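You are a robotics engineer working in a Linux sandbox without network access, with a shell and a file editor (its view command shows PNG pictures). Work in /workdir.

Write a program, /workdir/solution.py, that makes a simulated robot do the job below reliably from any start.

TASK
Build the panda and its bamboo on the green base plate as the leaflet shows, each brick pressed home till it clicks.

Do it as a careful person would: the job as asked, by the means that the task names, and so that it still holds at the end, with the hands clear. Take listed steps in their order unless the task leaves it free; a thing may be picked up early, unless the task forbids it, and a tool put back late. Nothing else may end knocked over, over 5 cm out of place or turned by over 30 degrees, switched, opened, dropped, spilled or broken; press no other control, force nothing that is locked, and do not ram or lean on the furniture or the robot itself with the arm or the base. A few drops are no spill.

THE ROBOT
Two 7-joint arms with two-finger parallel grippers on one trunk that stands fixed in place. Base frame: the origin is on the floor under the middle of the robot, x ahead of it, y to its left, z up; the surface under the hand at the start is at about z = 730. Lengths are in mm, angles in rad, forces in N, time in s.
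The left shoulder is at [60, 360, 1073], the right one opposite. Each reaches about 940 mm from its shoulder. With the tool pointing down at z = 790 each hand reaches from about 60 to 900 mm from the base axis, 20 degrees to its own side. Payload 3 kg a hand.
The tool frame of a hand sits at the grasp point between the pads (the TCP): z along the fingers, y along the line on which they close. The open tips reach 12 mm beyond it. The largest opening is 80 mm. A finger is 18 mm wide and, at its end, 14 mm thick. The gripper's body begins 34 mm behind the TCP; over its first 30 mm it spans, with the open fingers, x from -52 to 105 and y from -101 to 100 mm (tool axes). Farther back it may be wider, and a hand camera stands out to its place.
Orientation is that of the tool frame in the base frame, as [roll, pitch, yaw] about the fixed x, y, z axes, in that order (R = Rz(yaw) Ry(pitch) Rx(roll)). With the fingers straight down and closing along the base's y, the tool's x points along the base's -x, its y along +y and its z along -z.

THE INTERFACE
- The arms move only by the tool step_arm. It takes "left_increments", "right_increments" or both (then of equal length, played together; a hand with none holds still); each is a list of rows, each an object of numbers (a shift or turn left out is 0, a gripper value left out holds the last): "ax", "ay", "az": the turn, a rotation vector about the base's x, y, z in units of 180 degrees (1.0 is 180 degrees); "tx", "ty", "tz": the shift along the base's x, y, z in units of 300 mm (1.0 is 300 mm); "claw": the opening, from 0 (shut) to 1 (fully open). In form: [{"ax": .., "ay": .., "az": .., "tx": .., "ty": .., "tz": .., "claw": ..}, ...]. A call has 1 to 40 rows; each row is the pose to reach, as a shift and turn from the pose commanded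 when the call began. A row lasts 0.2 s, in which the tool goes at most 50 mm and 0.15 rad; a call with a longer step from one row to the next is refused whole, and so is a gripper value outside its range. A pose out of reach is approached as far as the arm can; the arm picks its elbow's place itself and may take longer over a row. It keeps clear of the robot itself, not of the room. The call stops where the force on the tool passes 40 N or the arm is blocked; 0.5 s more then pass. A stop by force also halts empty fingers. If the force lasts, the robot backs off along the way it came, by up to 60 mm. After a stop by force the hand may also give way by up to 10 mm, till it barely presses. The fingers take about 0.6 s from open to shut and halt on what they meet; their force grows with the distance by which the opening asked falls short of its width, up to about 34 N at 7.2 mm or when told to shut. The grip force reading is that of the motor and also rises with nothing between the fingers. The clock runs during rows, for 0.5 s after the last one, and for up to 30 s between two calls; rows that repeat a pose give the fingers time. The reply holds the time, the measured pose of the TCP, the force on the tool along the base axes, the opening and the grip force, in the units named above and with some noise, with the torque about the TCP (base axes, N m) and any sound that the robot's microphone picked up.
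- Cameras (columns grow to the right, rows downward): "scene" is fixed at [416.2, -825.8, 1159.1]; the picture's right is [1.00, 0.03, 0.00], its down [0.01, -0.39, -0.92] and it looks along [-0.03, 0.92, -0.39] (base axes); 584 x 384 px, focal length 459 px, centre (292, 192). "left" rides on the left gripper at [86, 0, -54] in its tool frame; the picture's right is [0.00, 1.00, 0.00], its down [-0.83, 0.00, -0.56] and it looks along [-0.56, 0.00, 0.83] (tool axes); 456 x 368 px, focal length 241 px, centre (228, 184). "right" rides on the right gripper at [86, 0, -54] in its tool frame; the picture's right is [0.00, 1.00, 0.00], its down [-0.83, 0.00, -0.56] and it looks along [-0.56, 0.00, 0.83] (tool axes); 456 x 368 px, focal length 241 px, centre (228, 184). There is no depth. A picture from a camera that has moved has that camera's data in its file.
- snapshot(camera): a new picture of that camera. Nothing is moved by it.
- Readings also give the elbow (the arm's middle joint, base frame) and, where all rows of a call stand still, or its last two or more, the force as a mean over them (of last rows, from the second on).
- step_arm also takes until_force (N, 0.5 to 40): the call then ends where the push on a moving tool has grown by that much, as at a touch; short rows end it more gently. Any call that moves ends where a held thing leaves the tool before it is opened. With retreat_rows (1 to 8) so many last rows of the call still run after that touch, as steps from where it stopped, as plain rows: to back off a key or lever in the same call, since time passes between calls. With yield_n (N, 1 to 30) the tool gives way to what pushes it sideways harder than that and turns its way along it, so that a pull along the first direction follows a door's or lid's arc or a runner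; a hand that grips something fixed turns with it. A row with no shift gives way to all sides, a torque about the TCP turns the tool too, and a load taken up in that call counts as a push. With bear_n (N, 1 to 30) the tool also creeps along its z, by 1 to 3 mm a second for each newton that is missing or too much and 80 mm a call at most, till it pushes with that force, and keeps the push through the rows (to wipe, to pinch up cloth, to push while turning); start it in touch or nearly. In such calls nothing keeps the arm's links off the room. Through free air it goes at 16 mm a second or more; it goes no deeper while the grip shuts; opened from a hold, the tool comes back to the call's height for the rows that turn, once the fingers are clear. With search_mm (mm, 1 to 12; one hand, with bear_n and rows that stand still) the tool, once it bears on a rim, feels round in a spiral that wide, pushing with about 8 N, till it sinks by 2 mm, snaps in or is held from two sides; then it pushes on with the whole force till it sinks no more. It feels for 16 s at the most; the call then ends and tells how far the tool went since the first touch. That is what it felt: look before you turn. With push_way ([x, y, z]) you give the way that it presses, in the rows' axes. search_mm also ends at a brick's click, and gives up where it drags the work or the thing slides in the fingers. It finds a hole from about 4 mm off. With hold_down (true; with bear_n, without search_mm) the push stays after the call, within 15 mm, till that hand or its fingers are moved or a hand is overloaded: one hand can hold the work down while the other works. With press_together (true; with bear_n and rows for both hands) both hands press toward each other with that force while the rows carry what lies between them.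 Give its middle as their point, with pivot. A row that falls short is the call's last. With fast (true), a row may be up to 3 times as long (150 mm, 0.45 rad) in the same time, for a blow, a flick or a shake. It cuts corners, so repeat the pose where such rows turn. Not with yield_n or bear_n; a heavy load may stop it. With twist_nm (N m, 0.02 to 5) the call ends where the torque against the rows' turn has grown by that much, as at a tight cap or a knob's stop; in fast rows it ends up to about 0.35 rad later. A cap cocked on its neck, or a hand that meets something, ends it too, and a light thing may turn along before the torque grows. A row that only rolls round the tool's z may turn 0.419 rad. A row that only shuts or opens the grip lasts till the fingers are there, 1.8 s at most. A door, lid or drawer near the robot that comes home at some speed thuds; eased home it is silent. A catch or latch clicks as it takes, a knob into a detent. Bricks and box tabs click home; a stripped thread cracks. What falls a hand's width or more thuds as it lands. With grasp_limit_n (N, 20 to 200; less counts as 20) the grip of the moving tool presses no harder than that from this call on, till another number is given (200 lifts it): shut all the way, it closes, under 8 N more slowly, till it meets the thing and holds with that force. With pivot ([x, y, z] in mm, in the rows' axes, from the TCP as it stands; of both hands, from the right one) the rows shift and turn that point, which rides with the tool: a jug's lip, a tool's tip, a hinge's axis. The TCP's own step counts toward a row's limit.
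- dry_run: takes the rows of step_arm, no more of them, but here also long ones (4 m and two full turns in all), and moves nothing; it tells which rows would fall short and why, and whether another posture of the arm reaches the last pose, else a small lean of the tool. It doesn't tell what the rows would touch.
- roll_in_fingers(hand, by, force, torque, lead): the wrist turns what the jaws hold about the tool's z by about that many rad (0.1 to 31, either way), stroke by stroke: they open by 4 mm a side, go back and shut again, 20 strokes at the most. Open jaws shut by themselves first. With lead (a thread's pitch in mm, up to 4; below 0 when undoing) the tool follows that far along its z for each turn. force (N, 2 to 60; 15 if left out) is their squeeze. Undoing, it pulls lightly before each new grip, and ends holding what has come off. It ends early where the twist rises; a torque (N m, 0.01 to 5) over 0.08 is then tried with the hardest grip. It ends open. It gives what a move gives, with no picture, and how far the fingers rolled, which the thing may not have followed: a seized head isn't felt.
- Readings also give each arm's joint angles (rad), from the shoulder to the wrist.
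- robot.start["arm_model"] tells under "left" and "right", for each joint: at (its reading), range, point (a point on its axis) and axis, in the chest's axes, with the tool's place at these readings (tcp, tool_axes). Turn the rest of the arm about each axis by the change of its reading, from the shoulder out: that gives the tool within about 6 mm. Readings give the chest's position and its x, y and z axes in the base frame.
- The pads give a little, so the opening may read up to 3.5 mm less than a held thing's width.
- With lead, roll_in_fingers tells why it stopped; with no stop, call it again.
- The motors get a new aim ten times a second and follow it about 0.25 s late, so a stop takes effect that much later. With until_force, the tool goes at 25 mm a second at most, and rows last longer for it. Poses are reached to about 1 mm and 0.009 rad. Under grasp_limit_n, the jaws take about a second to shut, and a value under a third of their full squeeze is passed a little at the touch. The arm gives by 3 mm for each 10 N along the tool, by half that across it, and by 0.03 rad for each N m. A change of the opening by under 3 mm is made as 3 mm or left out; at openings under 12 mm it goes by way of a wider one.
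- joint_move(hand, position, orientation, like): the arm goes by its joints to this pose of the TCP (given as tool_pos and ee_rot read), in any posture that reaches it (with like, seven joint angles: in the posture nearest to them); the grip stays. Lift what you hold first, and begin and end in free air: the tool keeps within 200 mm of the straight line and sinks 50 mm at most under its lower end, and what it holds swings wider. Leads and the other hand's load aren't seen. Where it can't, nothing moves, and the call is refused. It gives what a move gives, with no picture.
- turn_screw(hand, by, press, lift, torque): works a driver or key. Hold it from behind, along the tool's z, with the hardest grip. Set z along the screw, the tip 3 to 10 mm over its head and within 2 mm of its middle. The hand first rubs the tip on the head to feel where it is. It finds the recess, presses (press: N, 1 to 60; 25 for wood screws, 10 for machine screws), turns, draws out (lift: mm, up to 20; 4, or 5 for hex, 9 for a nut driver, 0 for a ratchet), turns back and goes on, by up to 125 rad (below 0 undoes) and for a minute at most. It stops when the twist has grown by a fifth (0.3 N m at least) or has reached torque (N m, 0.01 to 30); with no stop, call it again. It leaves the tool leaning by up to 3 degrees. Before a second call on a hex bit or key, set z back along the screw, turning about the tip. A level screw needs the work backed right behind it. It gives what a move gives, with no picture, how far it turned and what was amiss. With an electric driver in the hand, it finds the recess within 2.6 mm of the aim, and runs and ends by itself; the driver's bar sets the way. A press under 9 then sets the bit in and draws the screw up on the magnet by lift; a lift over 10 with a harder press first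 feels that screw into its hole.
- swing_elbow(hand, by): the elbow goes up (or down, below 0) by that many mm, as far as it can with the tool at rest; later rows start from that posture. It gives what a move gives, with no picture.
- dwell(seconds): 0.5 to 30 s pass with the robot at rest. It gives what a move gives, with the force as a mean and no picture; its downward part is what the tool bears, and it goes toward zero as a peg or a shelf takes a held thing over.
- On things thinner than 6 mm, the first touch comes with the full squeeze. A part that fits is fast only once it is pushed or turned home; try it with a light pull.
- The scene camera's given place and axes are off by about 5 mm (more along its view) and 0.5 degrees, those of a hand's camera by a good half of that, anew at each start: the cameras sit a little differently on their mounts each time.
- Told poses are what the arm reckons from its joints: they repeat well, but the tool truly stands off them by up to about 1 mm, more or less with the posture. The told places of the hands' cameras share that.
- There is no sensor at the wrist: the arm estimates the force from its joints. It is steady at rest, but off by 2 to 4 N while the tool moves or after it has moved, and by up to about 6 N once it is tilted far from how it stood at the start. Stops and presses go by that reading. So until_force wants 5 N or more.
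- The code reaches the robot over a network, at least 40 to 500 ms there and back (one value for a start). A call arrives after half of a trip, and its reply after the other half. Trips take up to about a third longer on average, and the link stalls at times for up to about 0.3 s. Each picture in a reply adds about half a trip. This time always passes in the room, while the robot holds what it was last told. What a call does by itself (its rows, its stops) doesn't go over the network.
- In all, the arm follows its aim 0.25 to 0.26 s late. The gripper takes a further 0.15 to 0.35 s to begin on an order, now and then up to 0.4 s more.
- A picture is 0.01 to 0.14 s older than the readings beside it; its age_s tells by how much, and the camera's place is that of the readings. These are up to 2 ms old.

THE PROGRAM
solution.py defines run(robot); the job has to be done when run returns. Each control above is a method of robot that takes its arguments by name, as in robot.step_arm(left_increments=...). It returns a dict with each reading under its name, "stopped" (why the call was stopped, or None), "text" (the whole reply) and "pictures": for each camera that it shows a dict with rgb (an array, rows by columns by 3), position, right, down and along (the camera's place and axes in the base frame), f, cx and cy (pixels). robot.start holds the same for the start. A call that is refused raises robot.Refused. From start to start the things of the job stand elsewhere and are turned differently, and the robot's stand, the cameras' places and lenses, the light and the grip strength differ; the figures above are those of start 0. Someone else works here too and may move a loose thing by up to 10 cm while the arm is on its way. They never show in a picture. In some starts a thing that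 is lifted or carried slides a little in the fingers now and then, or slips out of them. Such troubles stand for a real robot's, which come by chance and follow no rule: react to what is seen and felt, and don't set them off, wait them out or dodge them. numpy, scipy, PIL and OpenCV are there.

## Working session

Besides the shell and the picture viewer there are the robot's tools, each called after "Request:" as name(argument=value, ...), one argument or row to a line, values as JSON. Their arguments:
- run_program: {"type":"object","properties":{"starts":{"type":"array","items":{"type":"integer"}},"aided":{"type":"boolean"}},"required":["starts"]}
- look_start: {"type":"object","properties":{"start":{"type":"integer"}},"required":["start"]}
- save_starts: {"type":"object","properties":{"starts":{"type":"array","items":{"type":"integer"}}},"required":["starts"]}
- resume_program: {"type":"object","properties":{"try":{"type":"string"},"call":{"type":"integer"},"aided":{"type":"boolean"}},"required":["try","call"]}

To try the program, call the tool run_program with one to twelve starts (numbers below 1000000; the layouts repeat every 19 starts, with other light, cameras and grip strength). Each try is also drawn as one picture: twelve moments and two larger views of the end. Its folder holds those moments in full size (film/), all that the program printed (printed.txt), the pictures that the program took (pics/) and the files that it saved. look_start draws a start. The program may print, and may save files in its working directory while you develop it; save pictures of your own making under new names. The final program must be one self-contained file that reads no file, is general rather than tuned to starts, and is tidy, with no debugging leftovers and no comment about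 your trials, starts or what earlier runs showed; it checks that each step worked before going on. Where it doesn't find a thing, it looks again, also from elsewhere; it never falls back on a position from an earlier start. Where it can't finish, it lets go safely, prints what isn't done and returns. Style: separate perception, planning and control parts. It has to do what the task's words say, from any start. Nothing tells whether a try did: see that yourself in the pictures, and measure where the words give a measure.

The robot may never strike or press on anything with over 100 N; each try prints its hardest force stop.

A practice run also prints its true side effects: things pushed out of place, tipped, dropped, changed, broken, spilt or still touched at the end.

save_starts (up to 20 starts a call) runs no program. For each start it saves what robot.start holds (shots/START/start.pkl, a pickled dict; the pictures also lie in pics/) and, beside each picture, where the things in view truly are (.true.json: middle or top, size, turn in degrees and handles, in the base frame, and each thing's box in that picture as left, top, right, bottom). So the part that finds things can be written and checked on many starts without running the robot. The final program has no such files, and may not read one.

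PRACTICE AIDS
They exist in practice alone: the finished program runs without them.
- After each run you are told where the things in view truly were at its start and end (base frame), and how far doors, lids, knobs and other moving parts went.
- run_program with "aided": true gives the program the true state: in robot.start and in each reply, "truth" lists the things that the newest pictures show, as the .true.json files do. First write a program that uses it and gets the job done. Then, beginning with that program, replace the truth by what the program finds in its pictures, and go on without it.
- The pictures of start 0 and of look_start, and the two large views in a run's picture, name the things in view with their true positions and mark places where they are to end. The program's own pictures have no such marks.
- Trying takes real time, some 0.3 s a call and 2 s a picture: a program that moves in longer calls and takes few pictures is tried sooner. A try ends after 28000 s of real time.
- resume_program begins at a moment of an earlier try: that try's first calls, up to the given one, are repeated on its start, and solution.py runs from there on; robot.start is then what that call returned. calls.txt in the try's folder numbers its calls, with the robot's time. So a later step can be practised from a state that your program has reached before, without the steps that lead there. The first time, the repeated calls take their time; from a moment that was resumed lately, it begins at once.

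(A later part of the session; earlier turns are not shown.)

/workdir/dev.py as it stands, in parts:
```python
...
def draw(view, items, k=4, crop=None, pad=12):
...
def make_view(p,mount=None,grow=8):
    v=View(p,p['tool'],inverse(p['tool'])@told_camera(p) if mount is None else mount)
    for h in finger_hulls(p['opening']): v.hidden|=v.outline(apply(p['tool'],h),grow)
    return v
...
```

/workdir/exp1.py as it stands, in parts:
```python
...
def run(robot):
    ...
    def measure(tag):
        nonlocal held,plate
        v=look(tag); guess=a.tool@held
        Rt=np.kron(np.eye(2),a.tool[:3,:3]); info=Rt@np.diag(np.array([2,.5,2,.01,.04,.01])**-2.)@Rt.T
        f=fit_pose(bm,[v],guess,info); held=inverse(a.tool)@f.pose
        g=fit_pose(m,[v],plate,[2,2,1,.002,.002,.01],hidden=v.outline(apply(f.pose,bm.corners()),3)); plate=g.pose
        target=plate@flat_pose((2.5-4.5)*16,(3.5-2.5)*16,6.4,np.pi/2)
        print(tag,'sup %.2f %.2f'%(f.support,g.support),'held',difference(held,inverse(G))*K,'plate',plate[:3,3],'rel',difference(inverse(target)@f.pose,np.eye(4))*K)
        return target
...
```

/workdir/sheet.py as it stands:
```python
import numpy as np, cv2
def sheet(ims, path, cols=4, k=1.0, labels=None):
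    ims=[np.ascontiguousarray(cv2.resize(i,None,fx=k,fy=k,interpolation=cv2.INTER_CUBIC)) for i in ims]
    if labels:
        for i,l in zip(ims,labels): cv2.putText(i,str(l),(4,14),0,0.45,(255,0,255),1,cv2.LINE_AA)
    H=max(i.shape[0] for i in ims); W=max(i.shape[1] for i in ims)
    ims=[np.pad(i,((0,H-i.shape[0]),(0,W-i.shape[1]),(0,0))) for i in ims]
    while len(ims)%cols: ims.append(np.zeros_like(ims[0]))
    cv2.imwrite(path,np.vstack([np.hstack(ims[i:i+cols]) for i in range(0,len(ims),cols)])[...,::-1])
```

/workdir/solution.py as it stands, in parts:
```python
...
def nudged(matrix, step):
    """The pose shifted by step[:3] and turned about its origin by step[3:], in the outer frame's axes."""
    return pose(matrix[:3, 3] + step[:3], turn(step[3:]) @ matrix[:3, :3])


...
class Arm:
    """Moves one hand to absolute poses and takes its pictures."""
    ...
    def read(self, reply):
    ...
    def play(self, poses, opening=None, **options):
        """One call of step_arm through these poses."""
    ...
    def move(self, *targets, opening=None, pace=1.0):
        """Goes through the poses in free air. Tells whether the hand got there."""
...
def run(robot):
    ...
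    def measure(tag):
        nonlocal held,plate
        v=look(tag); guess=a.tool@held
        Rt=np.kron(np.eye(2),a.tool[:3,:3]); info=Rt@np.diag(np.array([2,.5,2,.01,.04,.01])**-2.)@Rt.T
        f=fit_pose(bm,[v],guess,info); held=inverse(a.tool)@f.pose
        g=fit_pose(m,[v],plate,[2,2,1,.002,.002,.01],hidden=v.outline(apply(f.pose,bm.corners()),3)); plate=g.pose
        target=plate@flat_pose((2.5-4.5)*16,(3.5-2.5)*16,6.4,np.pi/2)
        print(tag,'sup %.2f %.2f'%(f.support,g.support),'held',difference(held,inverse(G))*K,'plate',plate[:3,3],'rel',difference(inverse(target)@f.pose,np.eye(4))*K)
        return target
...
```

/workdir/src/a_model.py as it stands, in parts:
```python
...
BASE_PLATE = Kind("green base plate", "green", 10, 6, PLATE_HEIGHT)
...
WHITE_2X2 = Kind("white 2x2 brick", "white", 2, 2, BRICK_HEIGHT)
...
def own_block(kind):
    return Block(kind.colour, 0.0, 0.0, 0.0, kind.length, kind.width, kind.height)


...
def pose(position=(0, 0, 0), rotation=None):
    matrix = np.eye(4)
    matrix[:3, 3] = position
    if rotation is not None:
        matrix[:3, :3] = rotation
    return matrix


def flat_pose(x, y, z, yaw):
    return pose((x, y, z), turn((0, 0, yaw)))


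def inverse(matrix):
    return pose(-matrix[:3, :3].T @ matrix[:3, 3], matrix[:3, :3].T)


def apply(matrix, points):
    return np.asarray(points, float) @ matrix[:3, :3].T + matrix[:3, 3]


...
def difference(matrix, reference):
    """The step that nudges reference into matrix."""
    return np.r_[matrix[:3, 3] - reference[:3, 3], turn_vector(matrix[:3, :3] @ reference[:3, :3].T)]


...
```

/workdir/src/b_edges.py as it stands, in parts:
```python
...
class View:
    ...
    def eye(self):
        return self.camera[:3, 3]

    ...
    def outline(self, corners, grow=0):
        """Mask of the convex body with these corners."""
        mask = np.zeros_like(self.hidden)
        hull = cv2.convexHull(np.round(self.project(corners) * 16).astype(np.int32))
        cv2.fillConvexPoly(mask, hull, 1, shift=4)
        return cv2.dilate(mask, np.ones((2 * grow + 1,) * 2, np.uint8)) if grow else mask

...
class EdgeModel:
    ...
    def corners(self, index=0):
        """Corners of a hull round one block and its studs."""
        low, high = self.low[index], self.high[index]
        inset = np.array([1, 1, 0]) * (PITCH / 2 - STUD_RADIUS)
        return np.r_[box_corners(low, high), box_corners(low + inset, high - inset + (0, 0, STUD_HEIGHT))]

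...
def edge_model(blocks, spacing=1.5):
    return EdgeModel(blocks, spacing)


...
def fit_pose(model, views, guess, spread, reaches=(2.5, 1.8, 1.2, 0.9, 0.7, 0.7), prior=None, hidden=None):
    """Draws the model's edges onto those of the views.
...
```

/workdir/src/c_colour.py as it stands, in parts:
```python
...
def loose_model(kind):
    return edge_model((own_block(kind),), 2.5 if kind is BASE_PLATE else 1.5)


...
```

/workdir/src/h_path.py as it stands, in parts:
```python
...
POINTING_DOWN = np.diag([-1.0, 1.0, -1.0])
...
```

View /workdir/v/a.png

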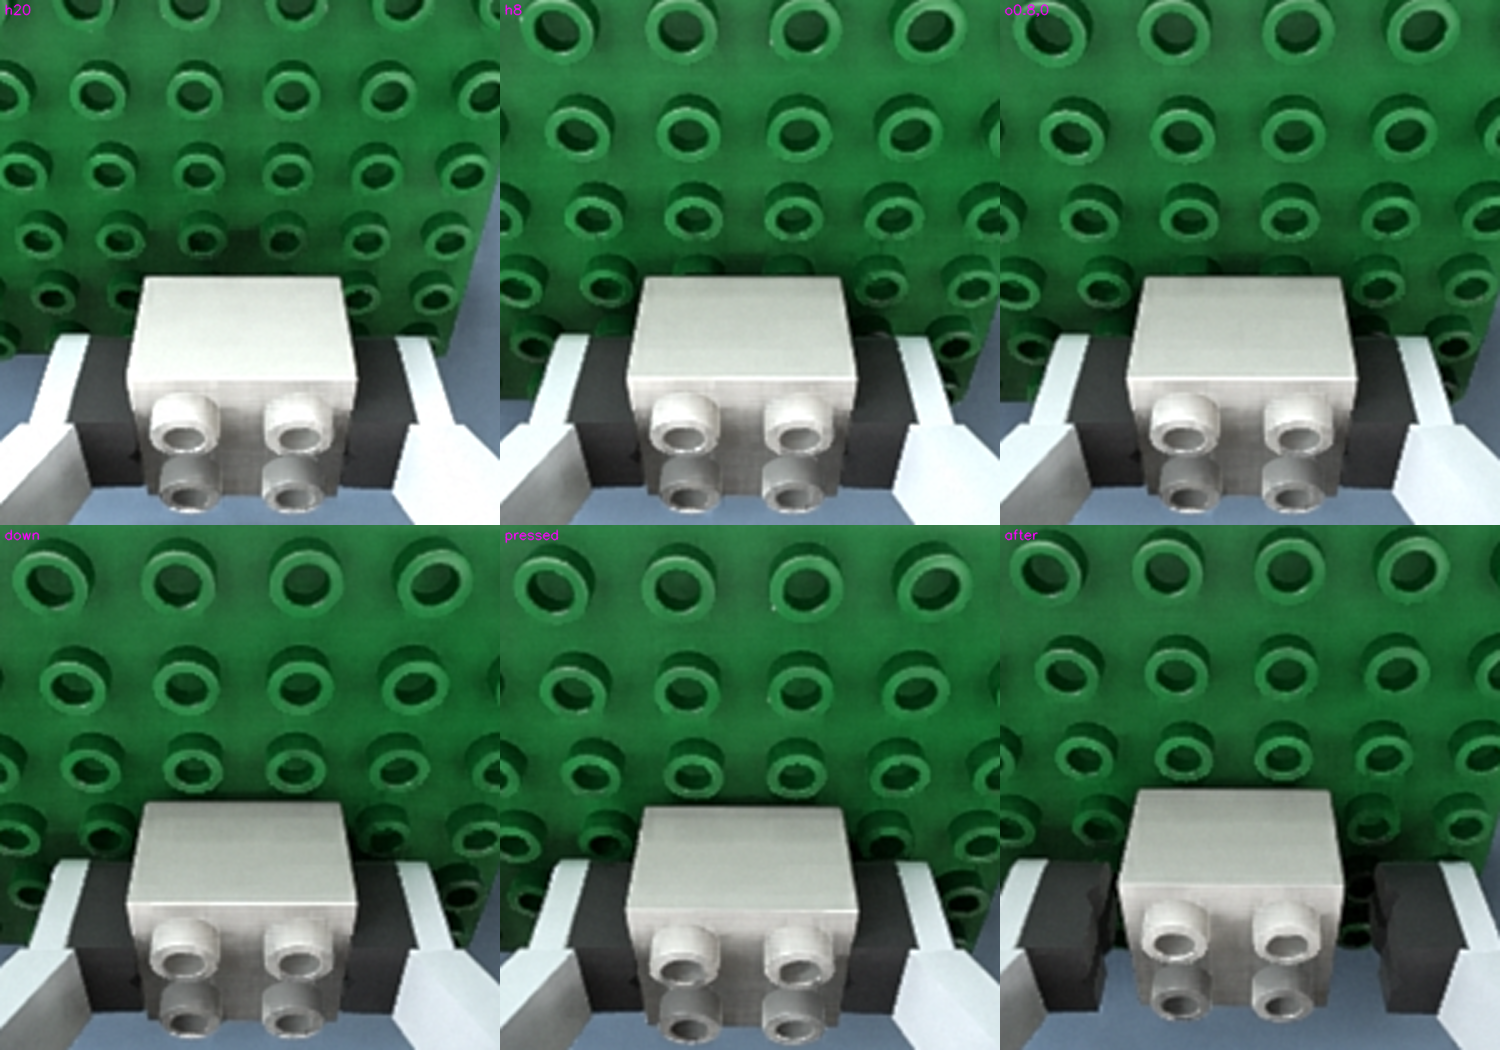

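```bash
cd /workdir && rm -f v/*.png; cat > t.py <<'EOF'
from dev import *
K=np.array([1,1,1,1e3,1e3,1e3])
P=pickle.load(open('runs/009_start0/pics.pkl','rb'))
bm=loose_model(WHITE_2X2); m=edge_model((own_block(BASE_PLATE),),1.5)
ims=[]
G=pose((0,0,16),POINTING_DOWN)
plate=flat_pose(515.4,54.2,736.3,np.radians(80.4))
for p in P[3:]:
    v=make_view(p,P[-1]['mount'],3)
    print(p['tag'],p['tool'][:3,3],end=' ')
    if p['tag']=='over': guess=flat_pose(391,-334,736,np.radians(31.8))
    elif p['tag']=='after': guess=plate@flat_pose(-32,16,6.4+3.8,np.pi/2)
    else: guess=p['tool']@inverse(G)
    f=fit_pose(bm,[v],guess,[3,3,3,.05,.05,.05]); f=fit_pose(bm,[v],f.pose,[3,3,3,.05,.05,.05])
    g=fit_pose(m,[v],plate,[2,2,1,.002,.002,.01],hidden=v.outline(apply(f.pose,bm.corners()),3))
    print('%.2f %.2f'%(f.support,g.support),difference(inverse(p['tool'])@f.pose,inverse(G))*K, difference(inverse(g.pose@flat_pose(-32,16,6.4,np.pi/2))@f.pose,np.eye(4))*K)
    if p['tag'] in('over','h8','pressed','after'): 
        im=draw(v,[(bm,f.pose)],7,True); ims.append(im)
sheet(ims,'v/a.png',2)
EOF
python3 t.py
```

```text
over [ 390.7 -333.5  797.2] 0.87 0.79 [ -0.38  -0.61  45.08  -1.59 -11.54  -0.28] [   41.75   372.29    -7.61   -16.22    -7.7  -2418.05]
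h20 [494.   25.1 779.5] 0.70 0.80 [ 1.2  -0.26 -0.96 -4.58 20.2  -2.66] [-0.77  0.03 21.73  2.78 14.13  4.32]
h8 [493.2  25.3 766.2] 0.70 0.78 [  0.39  -0.29  -0.75  -3.1  -19.19  -1.82] [  1.16  -0.19   8.09   3.61 -36.53   2.76]
o2,0 [492.   25.4 766.3] 0.71 0.79 [  0.44  -0.28  -0.77  -3.31 -17.92  -1.67] [  2.16   0.06   8.22   4.71 -41.29   2.59]
down [492.   26.2 762.6] 0.71 0.79 [  0.36  -0.32  -0.73  -1.65 -17.28   0.04] [  2.68  -0.78   4.63   3.05 -40.7    0.15]
o0,2 [492.4  22.9 765.9] 0.71 0.80 [  0.44  -0.29  -0.77  -2.76 -17.46  -0.72] [  1.82   2.18   7.98  -4.04 -42.19   1.99]
down [492.8  22.5 762.7] 0.71 0.79 [  0.38  -0.26  -0.73  -3.78 -16.98  -2.  ] [  1.05   2.81   4.69  -2.9  -41.87   3.58]
o1.4,0 [492.7  25.7 765.9] 0.71 0.79 [  0.42  -0.28  -0.77  -3.55 -17.82  -1.82] [  1.73  -0.15   7.66   5.04 -41.25   2.24]
down [492.2  25.7 762.5] 0.71 0.79 [  0.37  -0.29  -0.72  -2.92 -16.92  -0.55] [  2.19  -0.39   4.61   4.35 -41.35   2.22]
o0,-1.4 [493.   26.7 765.7] 0.71 0.79 [  0.41  -0.25  -0.76  -4.61 -18.06  -2.29] [  1.65  -1.44   7.72  -1.95 -46.     4.16]
down [493.1  27.  762.7] 0.71 0.78 [  0.34  -0.27  -0.73  -3.95 -17.81  -3.01] [  1.44  -1.8    4.7   -2.62 -46.2    4.1 ]
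o0.8,0 [493.1  25.1 766. ] 0.71 0.80 [  0.41  -0.26  -0.77  -3.84 -17.85  -2.58] [  1.06   0.25   8.14   5.44 -43.99  -5.04]
down [493.5  25.2 761.3] 0.73 0.78 [  0.28  -0.28  -0.68  -2.92 -17.13  -1.66] [  0.53   0.06   3.43   4.76 -43.38   2.8 ]
o0,0 [492.9  24.8 765.7] 0.70 0.32 [  0.44  -0.26  -0.78  -4.06 -17.83  -2.69] [  1.99   0.07   6.91  -3.37 -47.07   2.09]
down [493.6  24.9 762.6] 0.72 0.34 [  0.38  -0.26  -0.74  -4.26 -17.08  -3.46] [  1.52   0.03   3.74  -2.21 -51.58  -3.53]
pressed [494.6  25.5 761.2] 0.70 0.79 [ 0.22 -0.3  -1.47 -2.36 -5.29  1.43] [ -1.15  -0.61   4.09  -4.45 -25.65  -9.63]
after [493.5  24.2 764.9] 0.74 0.41 [  0.82  -1.83   1.72  -0.61 -20.44   4.72] [  0.12  -0.71   3.82  -2.44 -21.76 -26.86]
```

View /workdir/v/a.png

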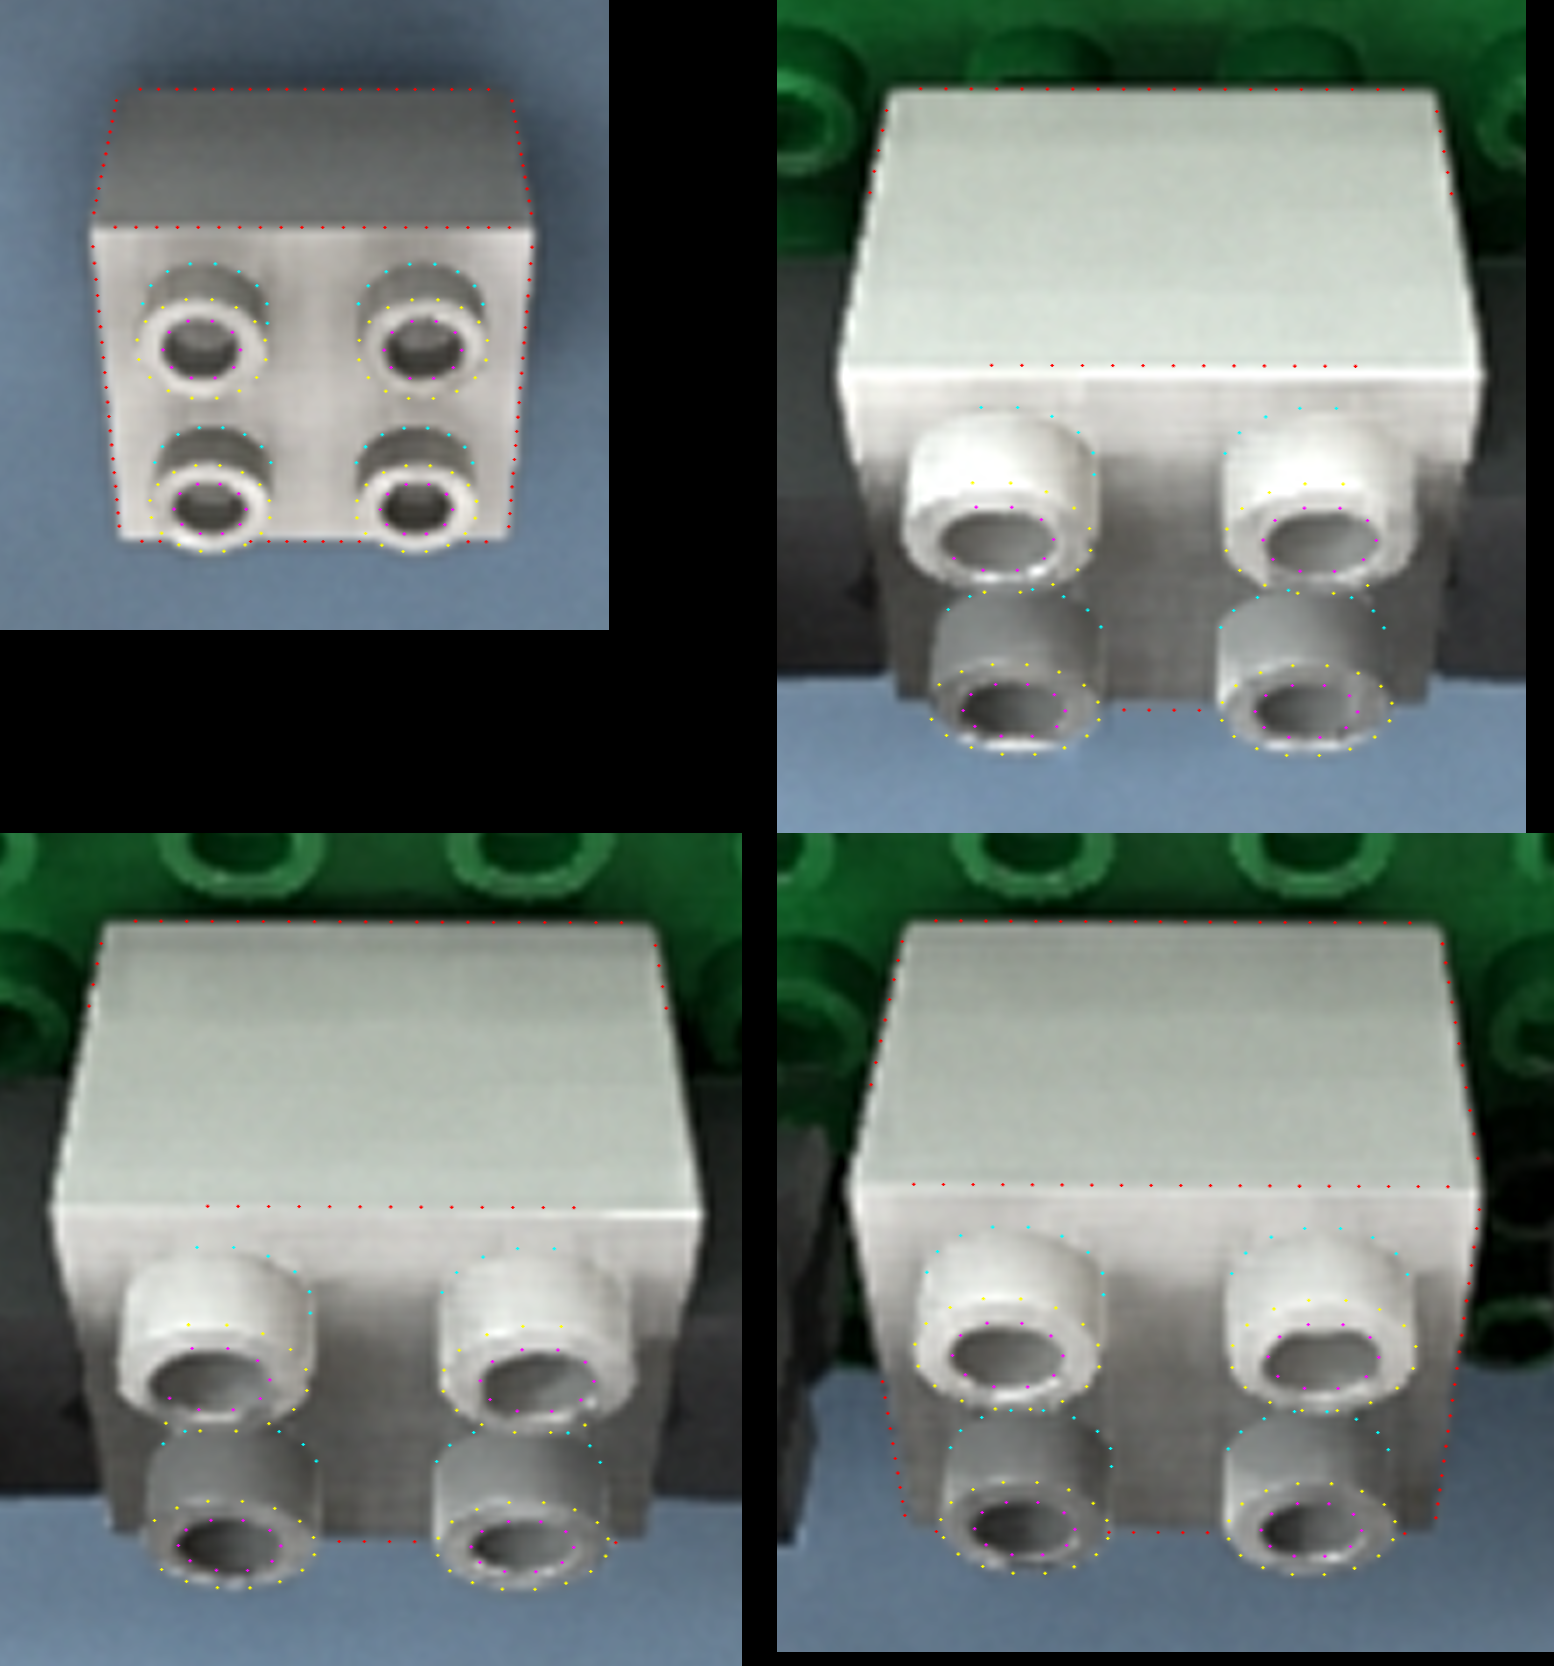

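```bash
cd /workdir && cut -c1-150 runs/009_start0/calls.txt | sed -n 20,45p; python3 -c "
import pickle,numpy as np
P=pickle.load(open('runs/009_start0/pics.pkl','rb')); print(repr(P[-1]['mount'].round(5)))"
```

```text
20 34.8 s step_arm
21 35.9 s step_arm
22 36.9 s step_arm
23 38.4 s step_arm
24 39.4 s step_arm
25 41.6 s step_arm
26 42.8 s step_arm
27 43.8 s step_arm
28 46.6 s step_arm
29 47.8 s step_arm
30 48.1 s snapshot
31 49.3 s step_arm
32 50.9 s step_arm
33 52.1 s step_arm
34 56.8 s step_arm
35 57.1 s snapshot
36 58.4 s step_arm
37 58.7 s snapshot
38 59.9 s step_arm
39 60.2 s snapshot
40 62.5 s step_arm
41 62.7 s snapshot
42 63.9 s step_arm
43 64.9 s step_arm
44 65.2 s snapshot
45 67.4 s step_arm
array([[-1.170000e-03, -8.275500e-01, -5.613900e-01,  8.781493e+01],
       [ 1.000000e+00,  2.000000e-04, -2.390000e-03,  3.359400e-01],
       [ 2.090000e-03, -5.613900e-01,  8.275500e-01, -5.569950e+01],
       [ 0.000000e+00,  0.000000e+00,  0.000000e+00,  1.000000e+00]])
```

```bash
cd /workdir && cat > exp2.py <<'EOF'
import pickle
np.set_printoptions(precision=2,suppress=True,linewidth=170)
K=np.array([1,1,1,1e3,1e3,1e3])
def run(robot):
    pics=[]
    a=Arm.__new__(Arm); a.robot=robot; a.side='right'; a.sign=-1; a.shoulder=np.array([60,-360,1073.]); a.read(robot.start); a.aim=a.tool; a.claw=0
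    a.mount=np.array([[-1.170000e-03, -8.275500e-01, -5.613900e-01,  8.781493e+01],
       [ 1.000000e+00,  2.000000e-04, -2.390000e-03,  3.359400e-01],
       [ 2.090000e-03, -5.613900e-01,  8.275500e-01, -5.569950e+01],[0,0,0,1]])
    def look(tag):
        v=a.look(); pics.append(dict(rgb=v.rgb,f=v.focal,cx=228,cy=184,tool=v.tool,mount=a.mount,opening=a.opening,tag=tag)); pickle.dump(pics,open('pics.pkl','wb')); return v
    plate=flat_pose(515.4,54.2,736.3,np.radians(80.4))
    m=edge_model((own_block(BASE_PLATE),),1.5); bm=loose_model(WHITE_2X2)
    G=pose((0,0,16),POINTING_DOWN); held=inverse(G)
    def measure(tag):
        nonlocal held,plate
        v=look(tag); guess=a.tool@held
        Rt=np.kron(np.eye(2),a.tool[:3,:3]); info=Rt@np.diag(np.array([2,.5,2,.001,.001,.001])**-2.)@Rt.T
        f=fit_pose(bm,[v],guess,info); held=inverse(a.tool)@f.pose; held[:3,:3]=POINTING_DOWN
        g=fit_pose(m,[v],plate,[2,2,1,.002,.002,.01],reaches=(4,3,2.5,1.8,1.2,.9,.7),hidden=v.outline(apply(f.pose,bm.corners()),3)); plate=g.pose
        target=plate@flat_pose((2.5-4.5)*16,(3.5-2.5)*16,6.4,np.pi/2)
        print(tag,'sup %.2f %.2f'%(f.support,g.support),'held',difference(held,inverse(G))[:3],'plate',plate[:3,3],'rel',difference(inverse(target)@f.pose,np.eye(4))*K)
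        return target
    target=plate@flat_pose((2.5-4.5)*16,(3.5-2.5)*16,6.4,np.pi/2)
    def at(target,dx,dy,dz): return target@pose((dx,dy,dz))@inverse(held)
    def rel(): return difference(inverse(target)@a.tool@held,np.eye(4))*K
    measure('lift') if 0 else look('lift')
    a.move(at(target,0,0,60),at(target,0,0,20)); target=measure('h20')
    a.move(at(target,0,0,8)); target=measure('h8')
    dx=dy=0
    a.move(at(target,dx,dy,8)); target=measure('h8')
    r=a.play([at(target,dx,dy,z) for z in np.arange(7,-2.1,-1)],until_force=5)
    print('   down',rel(),a.force); measure('down')
    for n in (8,12,16,20,25,30):
        r=a.play([a.aim]*8,bear_n=n); a.aim=a.tool
        print('bear',n,rel(),a.force,r['stopped'],[l for l in r['text'].split('\n') if not l.startswith(('left','right','chest'))])
        if 'click' in r['text']: print(r['text'],list(r)); break
    measure('pressed')
    if 'click' not in r['text']:
        r=a.play([a.aim]*8,bear_n=25,search_mm=3); a.aim=a.tool
        print('search',rel(),a.force,r['stopped'],[l for l in r['text'].split('\n') if not l.startswith(('left','right','chest'))])
        measure('searched')
    a.play([a.aim]*2,opening=45); a.move(at(target,0,0,10)); look('after')
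    a.move(at(target,0,0,100))
EOF
cat src/[a-y]_*.py exp2.py > solution.py; python3 -c "import solution"
```

```text
(no output)
```

Request:
resume_program(
  try="009_start0",
  call=33,
  aided=true,
)

```text
start 0: the program ran to its end; ended at 102 s after 22 calls; force stops 0; side effects: none; picture: runs/010_start0/film.png
truly, at the start (base frame, mm): green base plate middle [515.0, 54.0, 741.0], turned 80.0 degrees; white two-by-two brick middle [341.0, 533.0, 742.0], turned 34.0 degrees; black two-by-four brick middle [335.0, 52.0, 748.0], turned -112.0 degrees; black two-by-four brick middle [626.0, -9.0, 748.0], turned 160.0 degrees; white two-by-two building plate middle [651.0, 280.0, 739.0], turned 8.0 degrees; white two-by-two building plate middle [522.0, 477.0, 740.0], turned -57.0 degrees; white two-by-four brick middle [611.0, 463.0, 748.0], turned -60.0 degrees; black two-by-six brick middle [428.0, -160.0, 748.0], turned -89.0 degrees; white two-by-six brick middle [356.0, -230.0, 748.0], turned -91.0 degrees; white two-by-two brick middle [391.0, -334.0, 748.0], turned 122.0 degrees; black one-by-two brick middle [492.0, 410.0, 748.0], turned 35.0 degrees; black one-by-two brick middle [412.0, 199.0, 748.0], turned 119.0 degrees; white one-by-two brick middle [378.0, -141.0, 748.0], turned 130.0 degrees; white one-by-two brick middle [300.0, 387.0, 748.0], turned 78.0 degrees; white two-by-six brick middle [613.0, -287.0, 748.0], turned 73.0 degrees; black two-by-two brick middle [288.0, -137.0, 748.0], turned 76.0 degrees
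truly, at the end (base frame, mm): green base plate middle [517.0, 52.0, 741.0], turned 81.0 degrees; white two-by-two brick middle [341.0, 533.0, 742.0], turned 34.0 degrees; black two-by-four brick middle [335.0, 52.0, 748.0], turned -112.0 degrees; black two-by-four brick middle [626.0, -9.0, 748.0], turned 160.0 degrees; white two-by-two building plate middle [651.0, 281.0, 739.0], turned 8.0 degrees; white two-by-two building plate middle [522.0, 477.0, 740.0], turned -57.0 degrees; white two-by-four brick middle [611.0, 463.0, 748.0], turned -60.0 degrees; black two-by-six brick middle [428.0, -160.0, 748.0], turned -89.0 degrees; white two-by-six brick middle [356.0, -229.0, 748.0], turned -91.0 degrees; white two-by-two brick middle [496.0, 23.0, 755.0], turned -99.0 degrees; black one-by-two brick middle [492.0, 410.0, 748.0], turned 35.0 degrees; black one-by-two brick middle [412.0, 199.0, 748.0], turned 119.0 degrees; white one-by-two brick middle [378.0, -141.0, 748.0], turned 130.0 degrees; white one-by-two brick middle [300.0, 387.0, 748.0], turned 78.0 degrees; white two-by-six brick middle [613.0, -287.0, 748.0], turned 73.0 degrees; black two-by-two brick middle [288.0, -137.0, 748.0], turned 76.0 degrees
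h20 sup 0.65 0.80 held [ 0.68 -0.28 -0.74] plate [515.59  54.21 736.36] rel [-1.02 -0.45 21.55  0.04  0.72  0.87]
h8 sup 0.68 0.80 held [ 0.74 -0.3  -0.78] plate [515.53  54.24 736.52] rel [-0.71  0.11  8.43  0.13  1.87  0.46]
h8 sup 0.68 0.80 held [ 0.75 -0.3  -0.8 ] plate [515.74  54.08 736.35] rel [-0.62  0.08  8.5   0.32  2.88  1.29]
   down [ 0.09 -0.    3.3   0.31  2.89  1.31] [0.5 1.  0.5]
down sup 0.70 0.81 held [ 0.64 -0.3  -0.71] plate [515.63  54.13 736.26] rel [0.07 0.04 3.28 0.22 3.57 1.72]
bear 8 [ 0.12 -0.11  2.9   0.31  2.89  1.31] [-1.6 -1.2  7.8] None ['time: 66.2']
bear 12 [-0.2  -0.06  0.5   0.31  2.89  1.31] [-4.2 -3.7 13.4] None ['time: 68.6']
bear 16 [-0.19 -0.16  0.5   0.31  2.89  1.31] [-4.8 -4.5 15.7] None ['time: 71.0']
bear 20 [-0.19 -0.16  0.5   0.31  2.89  1.31] [-6.2 -5.9 20.5] None ['time: 73.4']
bear 25 [-0.22 -0.16  0.41  0.31  4.89  1.31] [-7.6 -7.2 25.1] None ['time: 75.8']
bear 30 [-0.3  -0.28  0.41  0.31  4.89  1.31] [-9.  -8.8 30.2] None ['time: 78.1']
pressed sup 0.66 0.78 held [ 0.36 -0.29 -0.58] plate [516.09  54.29 736.06] rel [ 0.3  -0.01  0.55  0.03  5.25  0.93]
search [-2.26  1.55  0.58 -0.68  4.88 17.31] [ 0.9  2.4 10.2] None ['time: 95.6', 'the right tool went since the first touch: [2.1, -2.3, 0.1]']
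searched sup 0.66 0.35 held [ 0.33 -0.31 -0.55] plate [515.76  53.98 734.8 ] rel [-2.13  1.42  2.11 -0.52  5.32 15.58]
```

```bash
cd /workdir && cut -c1-150 runs/010_start0/calls.txt | tail -24; ls runs/010_start0 runs/010_start0/film
```

```text
32 50.9 s step_arm
33 52.1 s step_arm
34 52.4 s snapshot
35 57.3 s step_arm
36 57.5 s snapshot
37 58.7 s step_arm
38 59.1 s snapshot
39 60.4 s step_arm
40 60.6 s snapshot
41 63.2 s step_arm
42 63.5 s snapshot
43 66.2 s step_arm
44 68.6 s step_arm
45 71.0 s step_arm
46 73.4 s step_arm
47 75.8 s step_arm
48 78.1 s step_arm
49 78.4 s snapshot
50 95.6 s step_arm
51 95.9 s snapshot
52 98.6 s step_arm
53 99.5 s step_arm
54 99.8 s snapshot
55 101.5 s step_arm
runs/010_start0:
calls.txt
film
film.png
pics
pics.pkl
printed.txt
solution.py

runs/010_start0/film:
00_0s.png
01_5s.png
02_20s.png
03_28s.png
04_35s.png
05_47s.png
06_52s.png
07_63s.png
08_69s.png
09_76s.png
10_102s.png
11_102s.png
```

```bash
cd /workdir && cat > exp3.py <<'EOF'
np.set_printoptions(precision=2,suppress=True,linewidth=170)
def run(robot):
    a=Arm.__new__(Arm); a.robot=robot; a.side='right'; a.sign=-1; a.shoulder=np.array([60,-360,1073.]); a.read(robot.start); a.aim=a.tool; a.claw=0
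    t0=a.tool
    def show(r,tag): print(tag,a.tool[:3,3],a.force,r['stopped'],{k:v for k,v in r.items() if not k.startswith(('left_','right_','chest','text','truth','stopped'))}, [l for l in r['text'].split('\n') if not l.startswith(('left_','right_','chest','time'))])
    for z in np.arange(-1,-17,-1.0):
        r=a.play([nudged(t0,np.r_[0,0,z,0,0,0])]*2); show(r,z)
        if r['stopped']: break
    print(r['text'])
    a.play([nudged(t0,np.r_[0,0,-2.5,0,0,0])]*2); a.play([a.aim]*2); show(a.reply,'unloaded')
    a.play([nudged(t0,np.r_[0,0,z,0,0,0]) for z in (0,5,10)]); show(a.reply,'lift')
    a.look()
    a.play([nudged(t0,np.r_[0,0,z,0,0,0]) for z in (5,0,-2.5)]); 
    a.play([a.aim]*2,opening=45); a.move(nudged(t0,np.r_[0,0,100,0,0,0]))
EOF
cat src/[a-y]_*.py exp3.py > solution.py; python3 -c "import solution"
```

```text
(no output)
```

Request:
resume_program(
  try="010_start0",
  call=41,
  aided=true,
)

```text
start 0: the program crashed; ended at 87 s after 20 calls; force stops 0; side effects: panda is still touched; panda is still touched; picture: runs/011_start0/film.png
truly, at the start (base frame, mm): green base plate middle [515.0, 54.0, 741.0], turned 80.0 degrees; white two-by-two brick middle [341.0, 533.0, 742.0], turned 34.0 degrees; black two-by-four brick middle [335.0, 52.0, 748.0], turned -112.0 degrees; black two-by-four brick middle [626.0, -9.0, 748.0], turned 160.0 degrees; white two-by-two building plate middle [651.0, 280.0, 739.0], turned 8.0 degrees; white two-by-two building plate middle [522.0, 477.0, 740.0], turned -57.0 degrees; white two-by-four brick middle [611.0, 463.0, 748.0], turned -60.0 degrees; black two-by-six brick middle [428.0, -160.0, 748.0], turned -89.0 degrees; white two-by-six brick middle [356.0, -230.0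, 748.0], turned -91.0 degrees; white two-by-two brick middle [391.0, -334.0, 748.0], turned 122.0 degrees; black one-by-two brick middle [492.0, 410.0, 748.0], turned 35.0 degrees; black one-by-two brick middle [412.0, 199.0, 748.0], turned 119.0 degrees; white one-by-two brick middle [378.0, -141.0, 748.0], turned 130.0 degrees; white one-by-two brick middle [300.0, 387.0, 748.0], turned 78.0 degrees; white two-by-six brick middle [613.0, -287.0, 748.0], turned 73.0 degrees; black two-by-two brick middle [288.0, -137.0, 748.0], turned 76.0 degrees
truly, at the end (base frame, mm): green base plate middle [515.0, 54.0, 753.0], turned 80.0 degrees; white two-by-two brick middle [341.0, 533.0, 742.0], turned 34.0 degrees; black two-by-four brick middle [335.0, 52.0, 748.0], turned -112.0 degrees; black two-by-four brick middle [626.0, -9.0, 748.0], turned 160.0 degrees; white two-by-two building plate middle [651.0, 281.0, 739.0], turned 8.0 degrees; white two-by-two building plate middle [522.0, 477.0, 740.0], turned -57.0 degrees; white two-by-four brick middle [611.0, 463.0, 748.0], turned -60.0 degrees; black two-by-six brick middle [428.0, -160.0, 748.0], turned -89.0 degrees; white two-by-six brick middle [356.0, -229.0, 748.0], turned -91.0 degrees; white two-by-two brick middle [494.0, 25.0, 767.0], turned -100.0 degrees; black one-by-two brick middle [492.0, 410.0, 748.0], turned 35.0 degrees; black one-by-two brick middle [412.0, 199.0, 748.0], turned 119.0 degrees; white one-by-two brick middle [378.0, -141.0, 748.0], turned 130.0 degrees; white one-by-two brick middle [300.0, 387.0, 748.0], turned 78.0 degrees; white two-by-six brick middle [613.0, -287.0, 748.0], turned 73.0 degrees; black two-by-two brick middle [288.0, -137.0, 748.0], turned 76.0 degrees
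[4.887, -2.094]"]
-14.0 [494.1  25.5 758.7] [-6.7 -8.3 27.9] None {'time': 80.0, "right joints allow a turn about the tool's z of": [4.887, -2.094], 'pictures': {}} ["right joints allow a turn about the tool's z of: [4.887, -2.094]"]
-15.0 [494.1  25.5 758.7] [-7.3 -8.9 30.3] None {'time': 81.2, "right joints allow a turn about the tool's z of": [4.887, -2.094], 'pictures': {}} ["right joints allow a turn about the tool's z of: [4.887, -2.094]"]
-16.0 [494.1  25.6 758.7] [-7.8 -9.6 32.7] None {'time': 82.4, "right joints allow a turn about the tool's z of": [4.887, -2.094], 'pictures': {}} ["right joints allow a turn about the tool's z of: [4.887, -2.094]"]
time: 82.4
left_tool_pos: [378.9, 499.5, 1060.3]
left_ee_rot: [3.14, 0.0, 3.14]
left_wrist_force: [0.1, -0.9, 0.8]
left_moment: [0.12, 0.02, -0.05]
left_gripper_width: 80.2
left_grasp_force: 0.0
left_joint angles: [-0.11, -0.642, -0.284, 2.683, -0.192, 1.089, -0.251]
left_elbow: [-68.0, 369.0, 1374.0]
right_tool_pos: [494.1, 25.6, 758.7]
right_ee_rot: [3.141, -0.001, -0.169]
right_wrist_force: [-7.8, -9.6, 32.7]
right_moment: [-0.01, 0.4, -0.04]
right_gripper_width: 31.2
right_grasp_force: 34.3
right_joint angles: [0.192, 0.735, 0.501, 2.023, -0.667, 0.55, -1.803]
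right_elbow: [313.0, -270.9, 1259.0]
right joints allow a turn about the tool's z of: [4.887, -2.094]
chest position: [-0.6, -0.3, 1073.0]
chest axes: [[1.0, 0.0, 0.0007], [0.0, 1.0, 0.0002], [-0.0007, -0.0002, 1.0]]
unloaded [494.1  25.6 758.9] [ 0.7 -0.1  2.2] None {'time': 84.9, "right joints allow a turn about the tool's z of": [4.887, -2.094], 'pictures': {}} ["right joints allow a turn about the tool's z of: [4.887, -2.094]"]
lift [494.   24.9 771.1] [-0.8  0.9 -1.7] None {'time': 86.3, "right joints allow a turn about the tool's z of": [4.887, -2.094], 'pictures': {}} ["right joints allow a turn about the tool's z of: [4.887, -2.094]"]
Traceback (most recent call last):
  File "solution.py", line 736, in run
    a.look()
    ~~~~~~^^
  File "solution.py", line 721, in look
    view = View(self.robot.snapshot(camera=self.side)["pictures"][self.side], self.tool, self.mount)
                                                                                         ^^^^^^^^^^
AttributeError: 'Arm' object has no attribute 'mount'
```

```bash
cd /workdir && cut -c1-170 runs/011_start0/printed.txt | head -16
```

```text
-1.0 [493.8  25.2 761.4] [0.1 0.3 3.3] None {'time': 64.4, "right joints allow a turn about the tool's z of": [4.887, -2.094], 'pictures': {}} ["right joints allow a turn
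-2.0 [493.9  25.2 761.3] [-0.5 -0.4  5.6] None {'time': 65.6, "right joints allow a turn about the tool's z of": [4.887, -2.094], 'pictures': {}} ["right joints allow a t
-3.0 [493.9  25.3 761.1] [-1.1 -1.1  7.7] None {'time': 66.8, "right joints allow a turn about the tool's z of": [4.887, -2.094], 'pictures': {}} ["right joints allow a t
-4.0 [493.8  25.2 760.8] [-1.7 -1.9  9.9] None {'time': 68.0, "right joints allow a turn about the tool's z of": [4.887, -2.094], 'pictures': {}} ["right joints allow a t
-5.0 [493.8  25.3 760.8] [-1.9 -2.  10.6] None {'time': 69.2, "right joints allow a turn about the tool's z of": [4.887, -2.094], 'pictures': {}} ["right joints allow a t
-6.0 [494.   25.3 759.3] [-1.4 -2.9 10.9] None {'time': 70.4, "right joints allow a turn about the tool's z of": [4.887, -2.094], 'pictures': {}} ["right joints allow a t
-7.0 [494.   25.4 758.8] [-1.9 -3.3 11.8] None {'time': 71.6, "right joints allow a turn about the tool's z of": [4.887, -2.094], 'pictures': {}} ["right joints allow a t
-8.0 [494.   25.4 758.8] [-2.2 -3.9 13.6] None {'time': 72.8, "right joints allow a turn about the tool's z of": [4.887, -2.094], 'pictures': {}} ["right joints allow a t
-9.0 [494.   25.4 758.8] [-3.  -4.8 16.1] None {'time': 74.0, "right joints allow a turn about the tool's z of": [4.887, -2.094], 'pictures': {}} ["right joints allow a t
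-10.0 [494.   25.5 758.8] [-3.8 -5.5 18.5] None {'time': 75.3, "right joints allow a turn about the tool's z of": [4.887, -2.094], 'pictures': {}} ["right joints allow a 
-11.0 [494.   25.5 758.8] [-4.6 -6.1 20.6] None {'time': 76.5, "right joints allow a turn about the tool's z of": [4.887, -2.094], 'pictures': {}} ["right joints allow a 
-12.0 [494.1  25.5 758.7] [-5.2 -6.8 23.2] None {'time': 77.6, "right joints allow a turn about the tool's z of": [4.887, -2.094], 'pictures': {}} ["right joints allow a 
-13.0 [494.1  25.5 758.7] [-6.  -7.5 25.5] None {'time': 78.8, "right joints allow a turn about the tool's z of": [4.887, -2.094], 'pictures': {}} ["right joints allow a 
-14.0 [494.1  25.5 758.7] [-6.7 -8.3 27.9] None {'time': 80.0, "right joints allow a turn about the tool's z of": [4.887, -2.094], 'pictures': {}} ["right joints allow a 
-15.0 [494.1  25.5 758.7] [-7.3 -8.9 30.3] None {'time': 81.2, "right joints allow a turn about the tool's z of": [4.887, -2.094], 'pictures': {}} ["right joints allow a 
-16.0 [494.1  25.6 758.7] [-7.8 -9.6 32.7] None {'time': 82.4, "right joints allow a turn about the tool's z of": [4.887, -2.094], 'pictures': {}} ["right joints allow a 
```

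```bash
cd /workdir && cat > exp3.py <<'EOF'
np.set_printoptions(precision=2,suppress=True,linewidth=170)
def run(robot):
    a=Arm.__new__(Arm); a.robot=robot; a.side='right'; a.sign=-1; a.shoulder=np.array([60,-360,1073.]); a.read(robot.start); a.aim=a.tool; a.claw=0
    t0=a.tool
    def at(z): return nudged(t0,np.r_[0,0,z,0,0,0])
    def show(r,tag): print(tag,a.tool[:3,3],a.force,r['stopped'],{k:v for k,v in r.items() if not k.startswith(('left','right','chest','text','truth','stopped','pic'))}, [l for l in r['text'].split('\n') if not l.startswith(('left','right','chest','time'))])
    show(a.play([at(-2)]*2),'a'); show(a.play([at(0)]*2),'b'); a.play([at(0)],opening=40); a.play([at(3)]*2); a.play([at(3)],opening=0)
    for z in np.arange(1,-12,-1.0):
        r=a.play([at(z)]*2); show(r,z)
        if r['stopped']: break
    a.play([at(0)]*2)
    a.play([a.aim]*2,opening=45); a.move(at(100))
EOF
cat src/[a-y]_*.py exp3.py > solution.py; python3 -c "import solution"
```

```text
(no output)
```

Request:
resume_program(
  try="010_start0",
  call=41,
  aided=true,
)

```text
start 0: the program ran to its end; ended at 90 s after 21 calls; force stops 0; side effects: none; picture: runs/012_start0/film.png
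truly, at the start (base frame, mm): green base plate middle [515.0, 54.0, 741.0], turned 80.0 degrees; white two-by-two brick middle [341.0, 533.0, 742.0], turned 34.0 degrees; black two-by-four brick middle [335.0, 52.0, 748.0], turned -112.0 degrees; black two-by-four brick middle [626.0, -9.0, 748.0], turned 160.0 degrees; white two-by-two building plate middle [651.0, 280.0, 739.0], turned 8.0 degrees; white two-by-two building plate middle [522.0, 477.0, 740.0], turned -57.0 degrees; white two-by-four brick middle [611.0, 463.0, 748.0], turned -60.0 degrees; black two-by-six brick middle [428.0, -160.0, 748.0], turned -89.0 degrees; white two-by-six brick middle [356.0, -230.0, 748.0], turned -91.0 degrees; white two-by-two brick middle [391.0, -334.0, 748.0], turned 122.0 degrees; black one-by-two brick middle [492.0, 410.0, 748.0], turned 35.0 degrees; black one-by-two brick middle [412.0, 199.0, 748.0], turned 119.0 degrees; white one-by-two brick middle [378.0, -141.0, 748.0], turned 130.0 degrees; white one-by-two brick middle [300.0, 387.0, 748.0], turned 78.0 degrees; white two-by-six brick middle [613.0, -287.0, 748.0], turned 73.0 degrees; black two-by-two brick middle [288.0, -137.0, 748.0], turned 76.0 degrees
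truly, at the end (base frame, mm): green base plate middle [515.0, 54.0, 741.0], turned 80.0 degrees; white two-by-two brick middle [341.0, 533.0, 742.0], turned 34.0 degrees; black two-by-four brick middle [335.0, 52.0, 748.0], turned -112.0 degrees; black two-by-four brick middle [626.0, -9.0, 748.0], turned 160.0 degrees; white two-by-two building plate middle [651.0, 280.0, 739.0], turned 8.0 degrees; white two-by-two building plate middle [522.0, 477.0, 740.0], turned -57.0 degrees; white two-by-four brick middle [611.0, 463.0, 748.0], turned -60.0 degrees; black two-by-six brick middle [428.0, -160.0, 748.0], turned -89.0 degrees; white two-by-six brick middle [356.0, -230.0, 748.0], turned -91.0 degrees; white two-by-two brick middle [494.0, 25.0, 754.0], turned -100.0 degrees; black one-by-two brick middle [492.0, 410.0, 748.0], turned 35.0 degrees; black one-by-two brick middle [412.0, 199.0, 748.0], turned 119.0 degrees; white one-by-two brick middle [378.0, -141.0, 748.0], turned 130.0 degrees; white one-by-two brick middle [300.0, 387.0, 748.0], turned 78.0 degrees; white two-by-six brick middle [613.0, -287.0, 748.0], turned 73.0 degrees; black two-by-two brick middle [288.0, -137.0, 748.0], turned 76.0 degrees
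a [493.8  25.2 761.3] [-0.7 -0.5  5.4] None {'time': 64.4} []
b [493.8  25.2 761.4] [0.5 0.7 1.4] None {'time': 65.6} []
1.0 [494.4  25.2 764.5] [-2.1 -0.3  2.5] None {'time': 70.8} []
0.0 [494.4  25.2 764.2] [-2.7 -0.7  4.6] None {'time': 72.0} []
-1.0 [494.5  25.  764.2] [-3.3 -1.6  6.9] None {'time': 73.2} []
-2.0 [494.4  25.2 763. ] [-2.8 -2.1  8.2] None {'time': 74.4} []
-3.0 [494.4  25.2 763. ] [-3.3 -2.4  9.1] None {'time': 75.7} []
-4.0 [494.9  25.2 761.5] [-3.1 -2.4  8.8] None {'time': 76.8, 'heard': 'click'} ['heard: click']
-5.0 [494.9  25.3 761.5] [-3.9 -3.2 11.6] None {'time': 78.0} []
-6.0 [495.   25.4 761.5] [-4.4 -3.8 14.1] None {'time': 79.2} []
-7.0 [495.1  25.4 761.5] [-5.1 -4.6 16.4] None {'time': 80.4} []
-8.0 [495.1  25.5 761.5] [-3.5 -5.1 18.3] None {'time': 81.6} []
-9.0 [495.1  25.6 761.5] [-4.  -5.4 20.4] None {'time': 82.7} []
-10.0 [495.2  25.7 761.5] [-4.6 -6.3 22.7] None {'time': 83.9} []
-11.0 [494.9  25.7 761.5] [-5.5 -6.9 25.1] None {'time': 85.1} []
```

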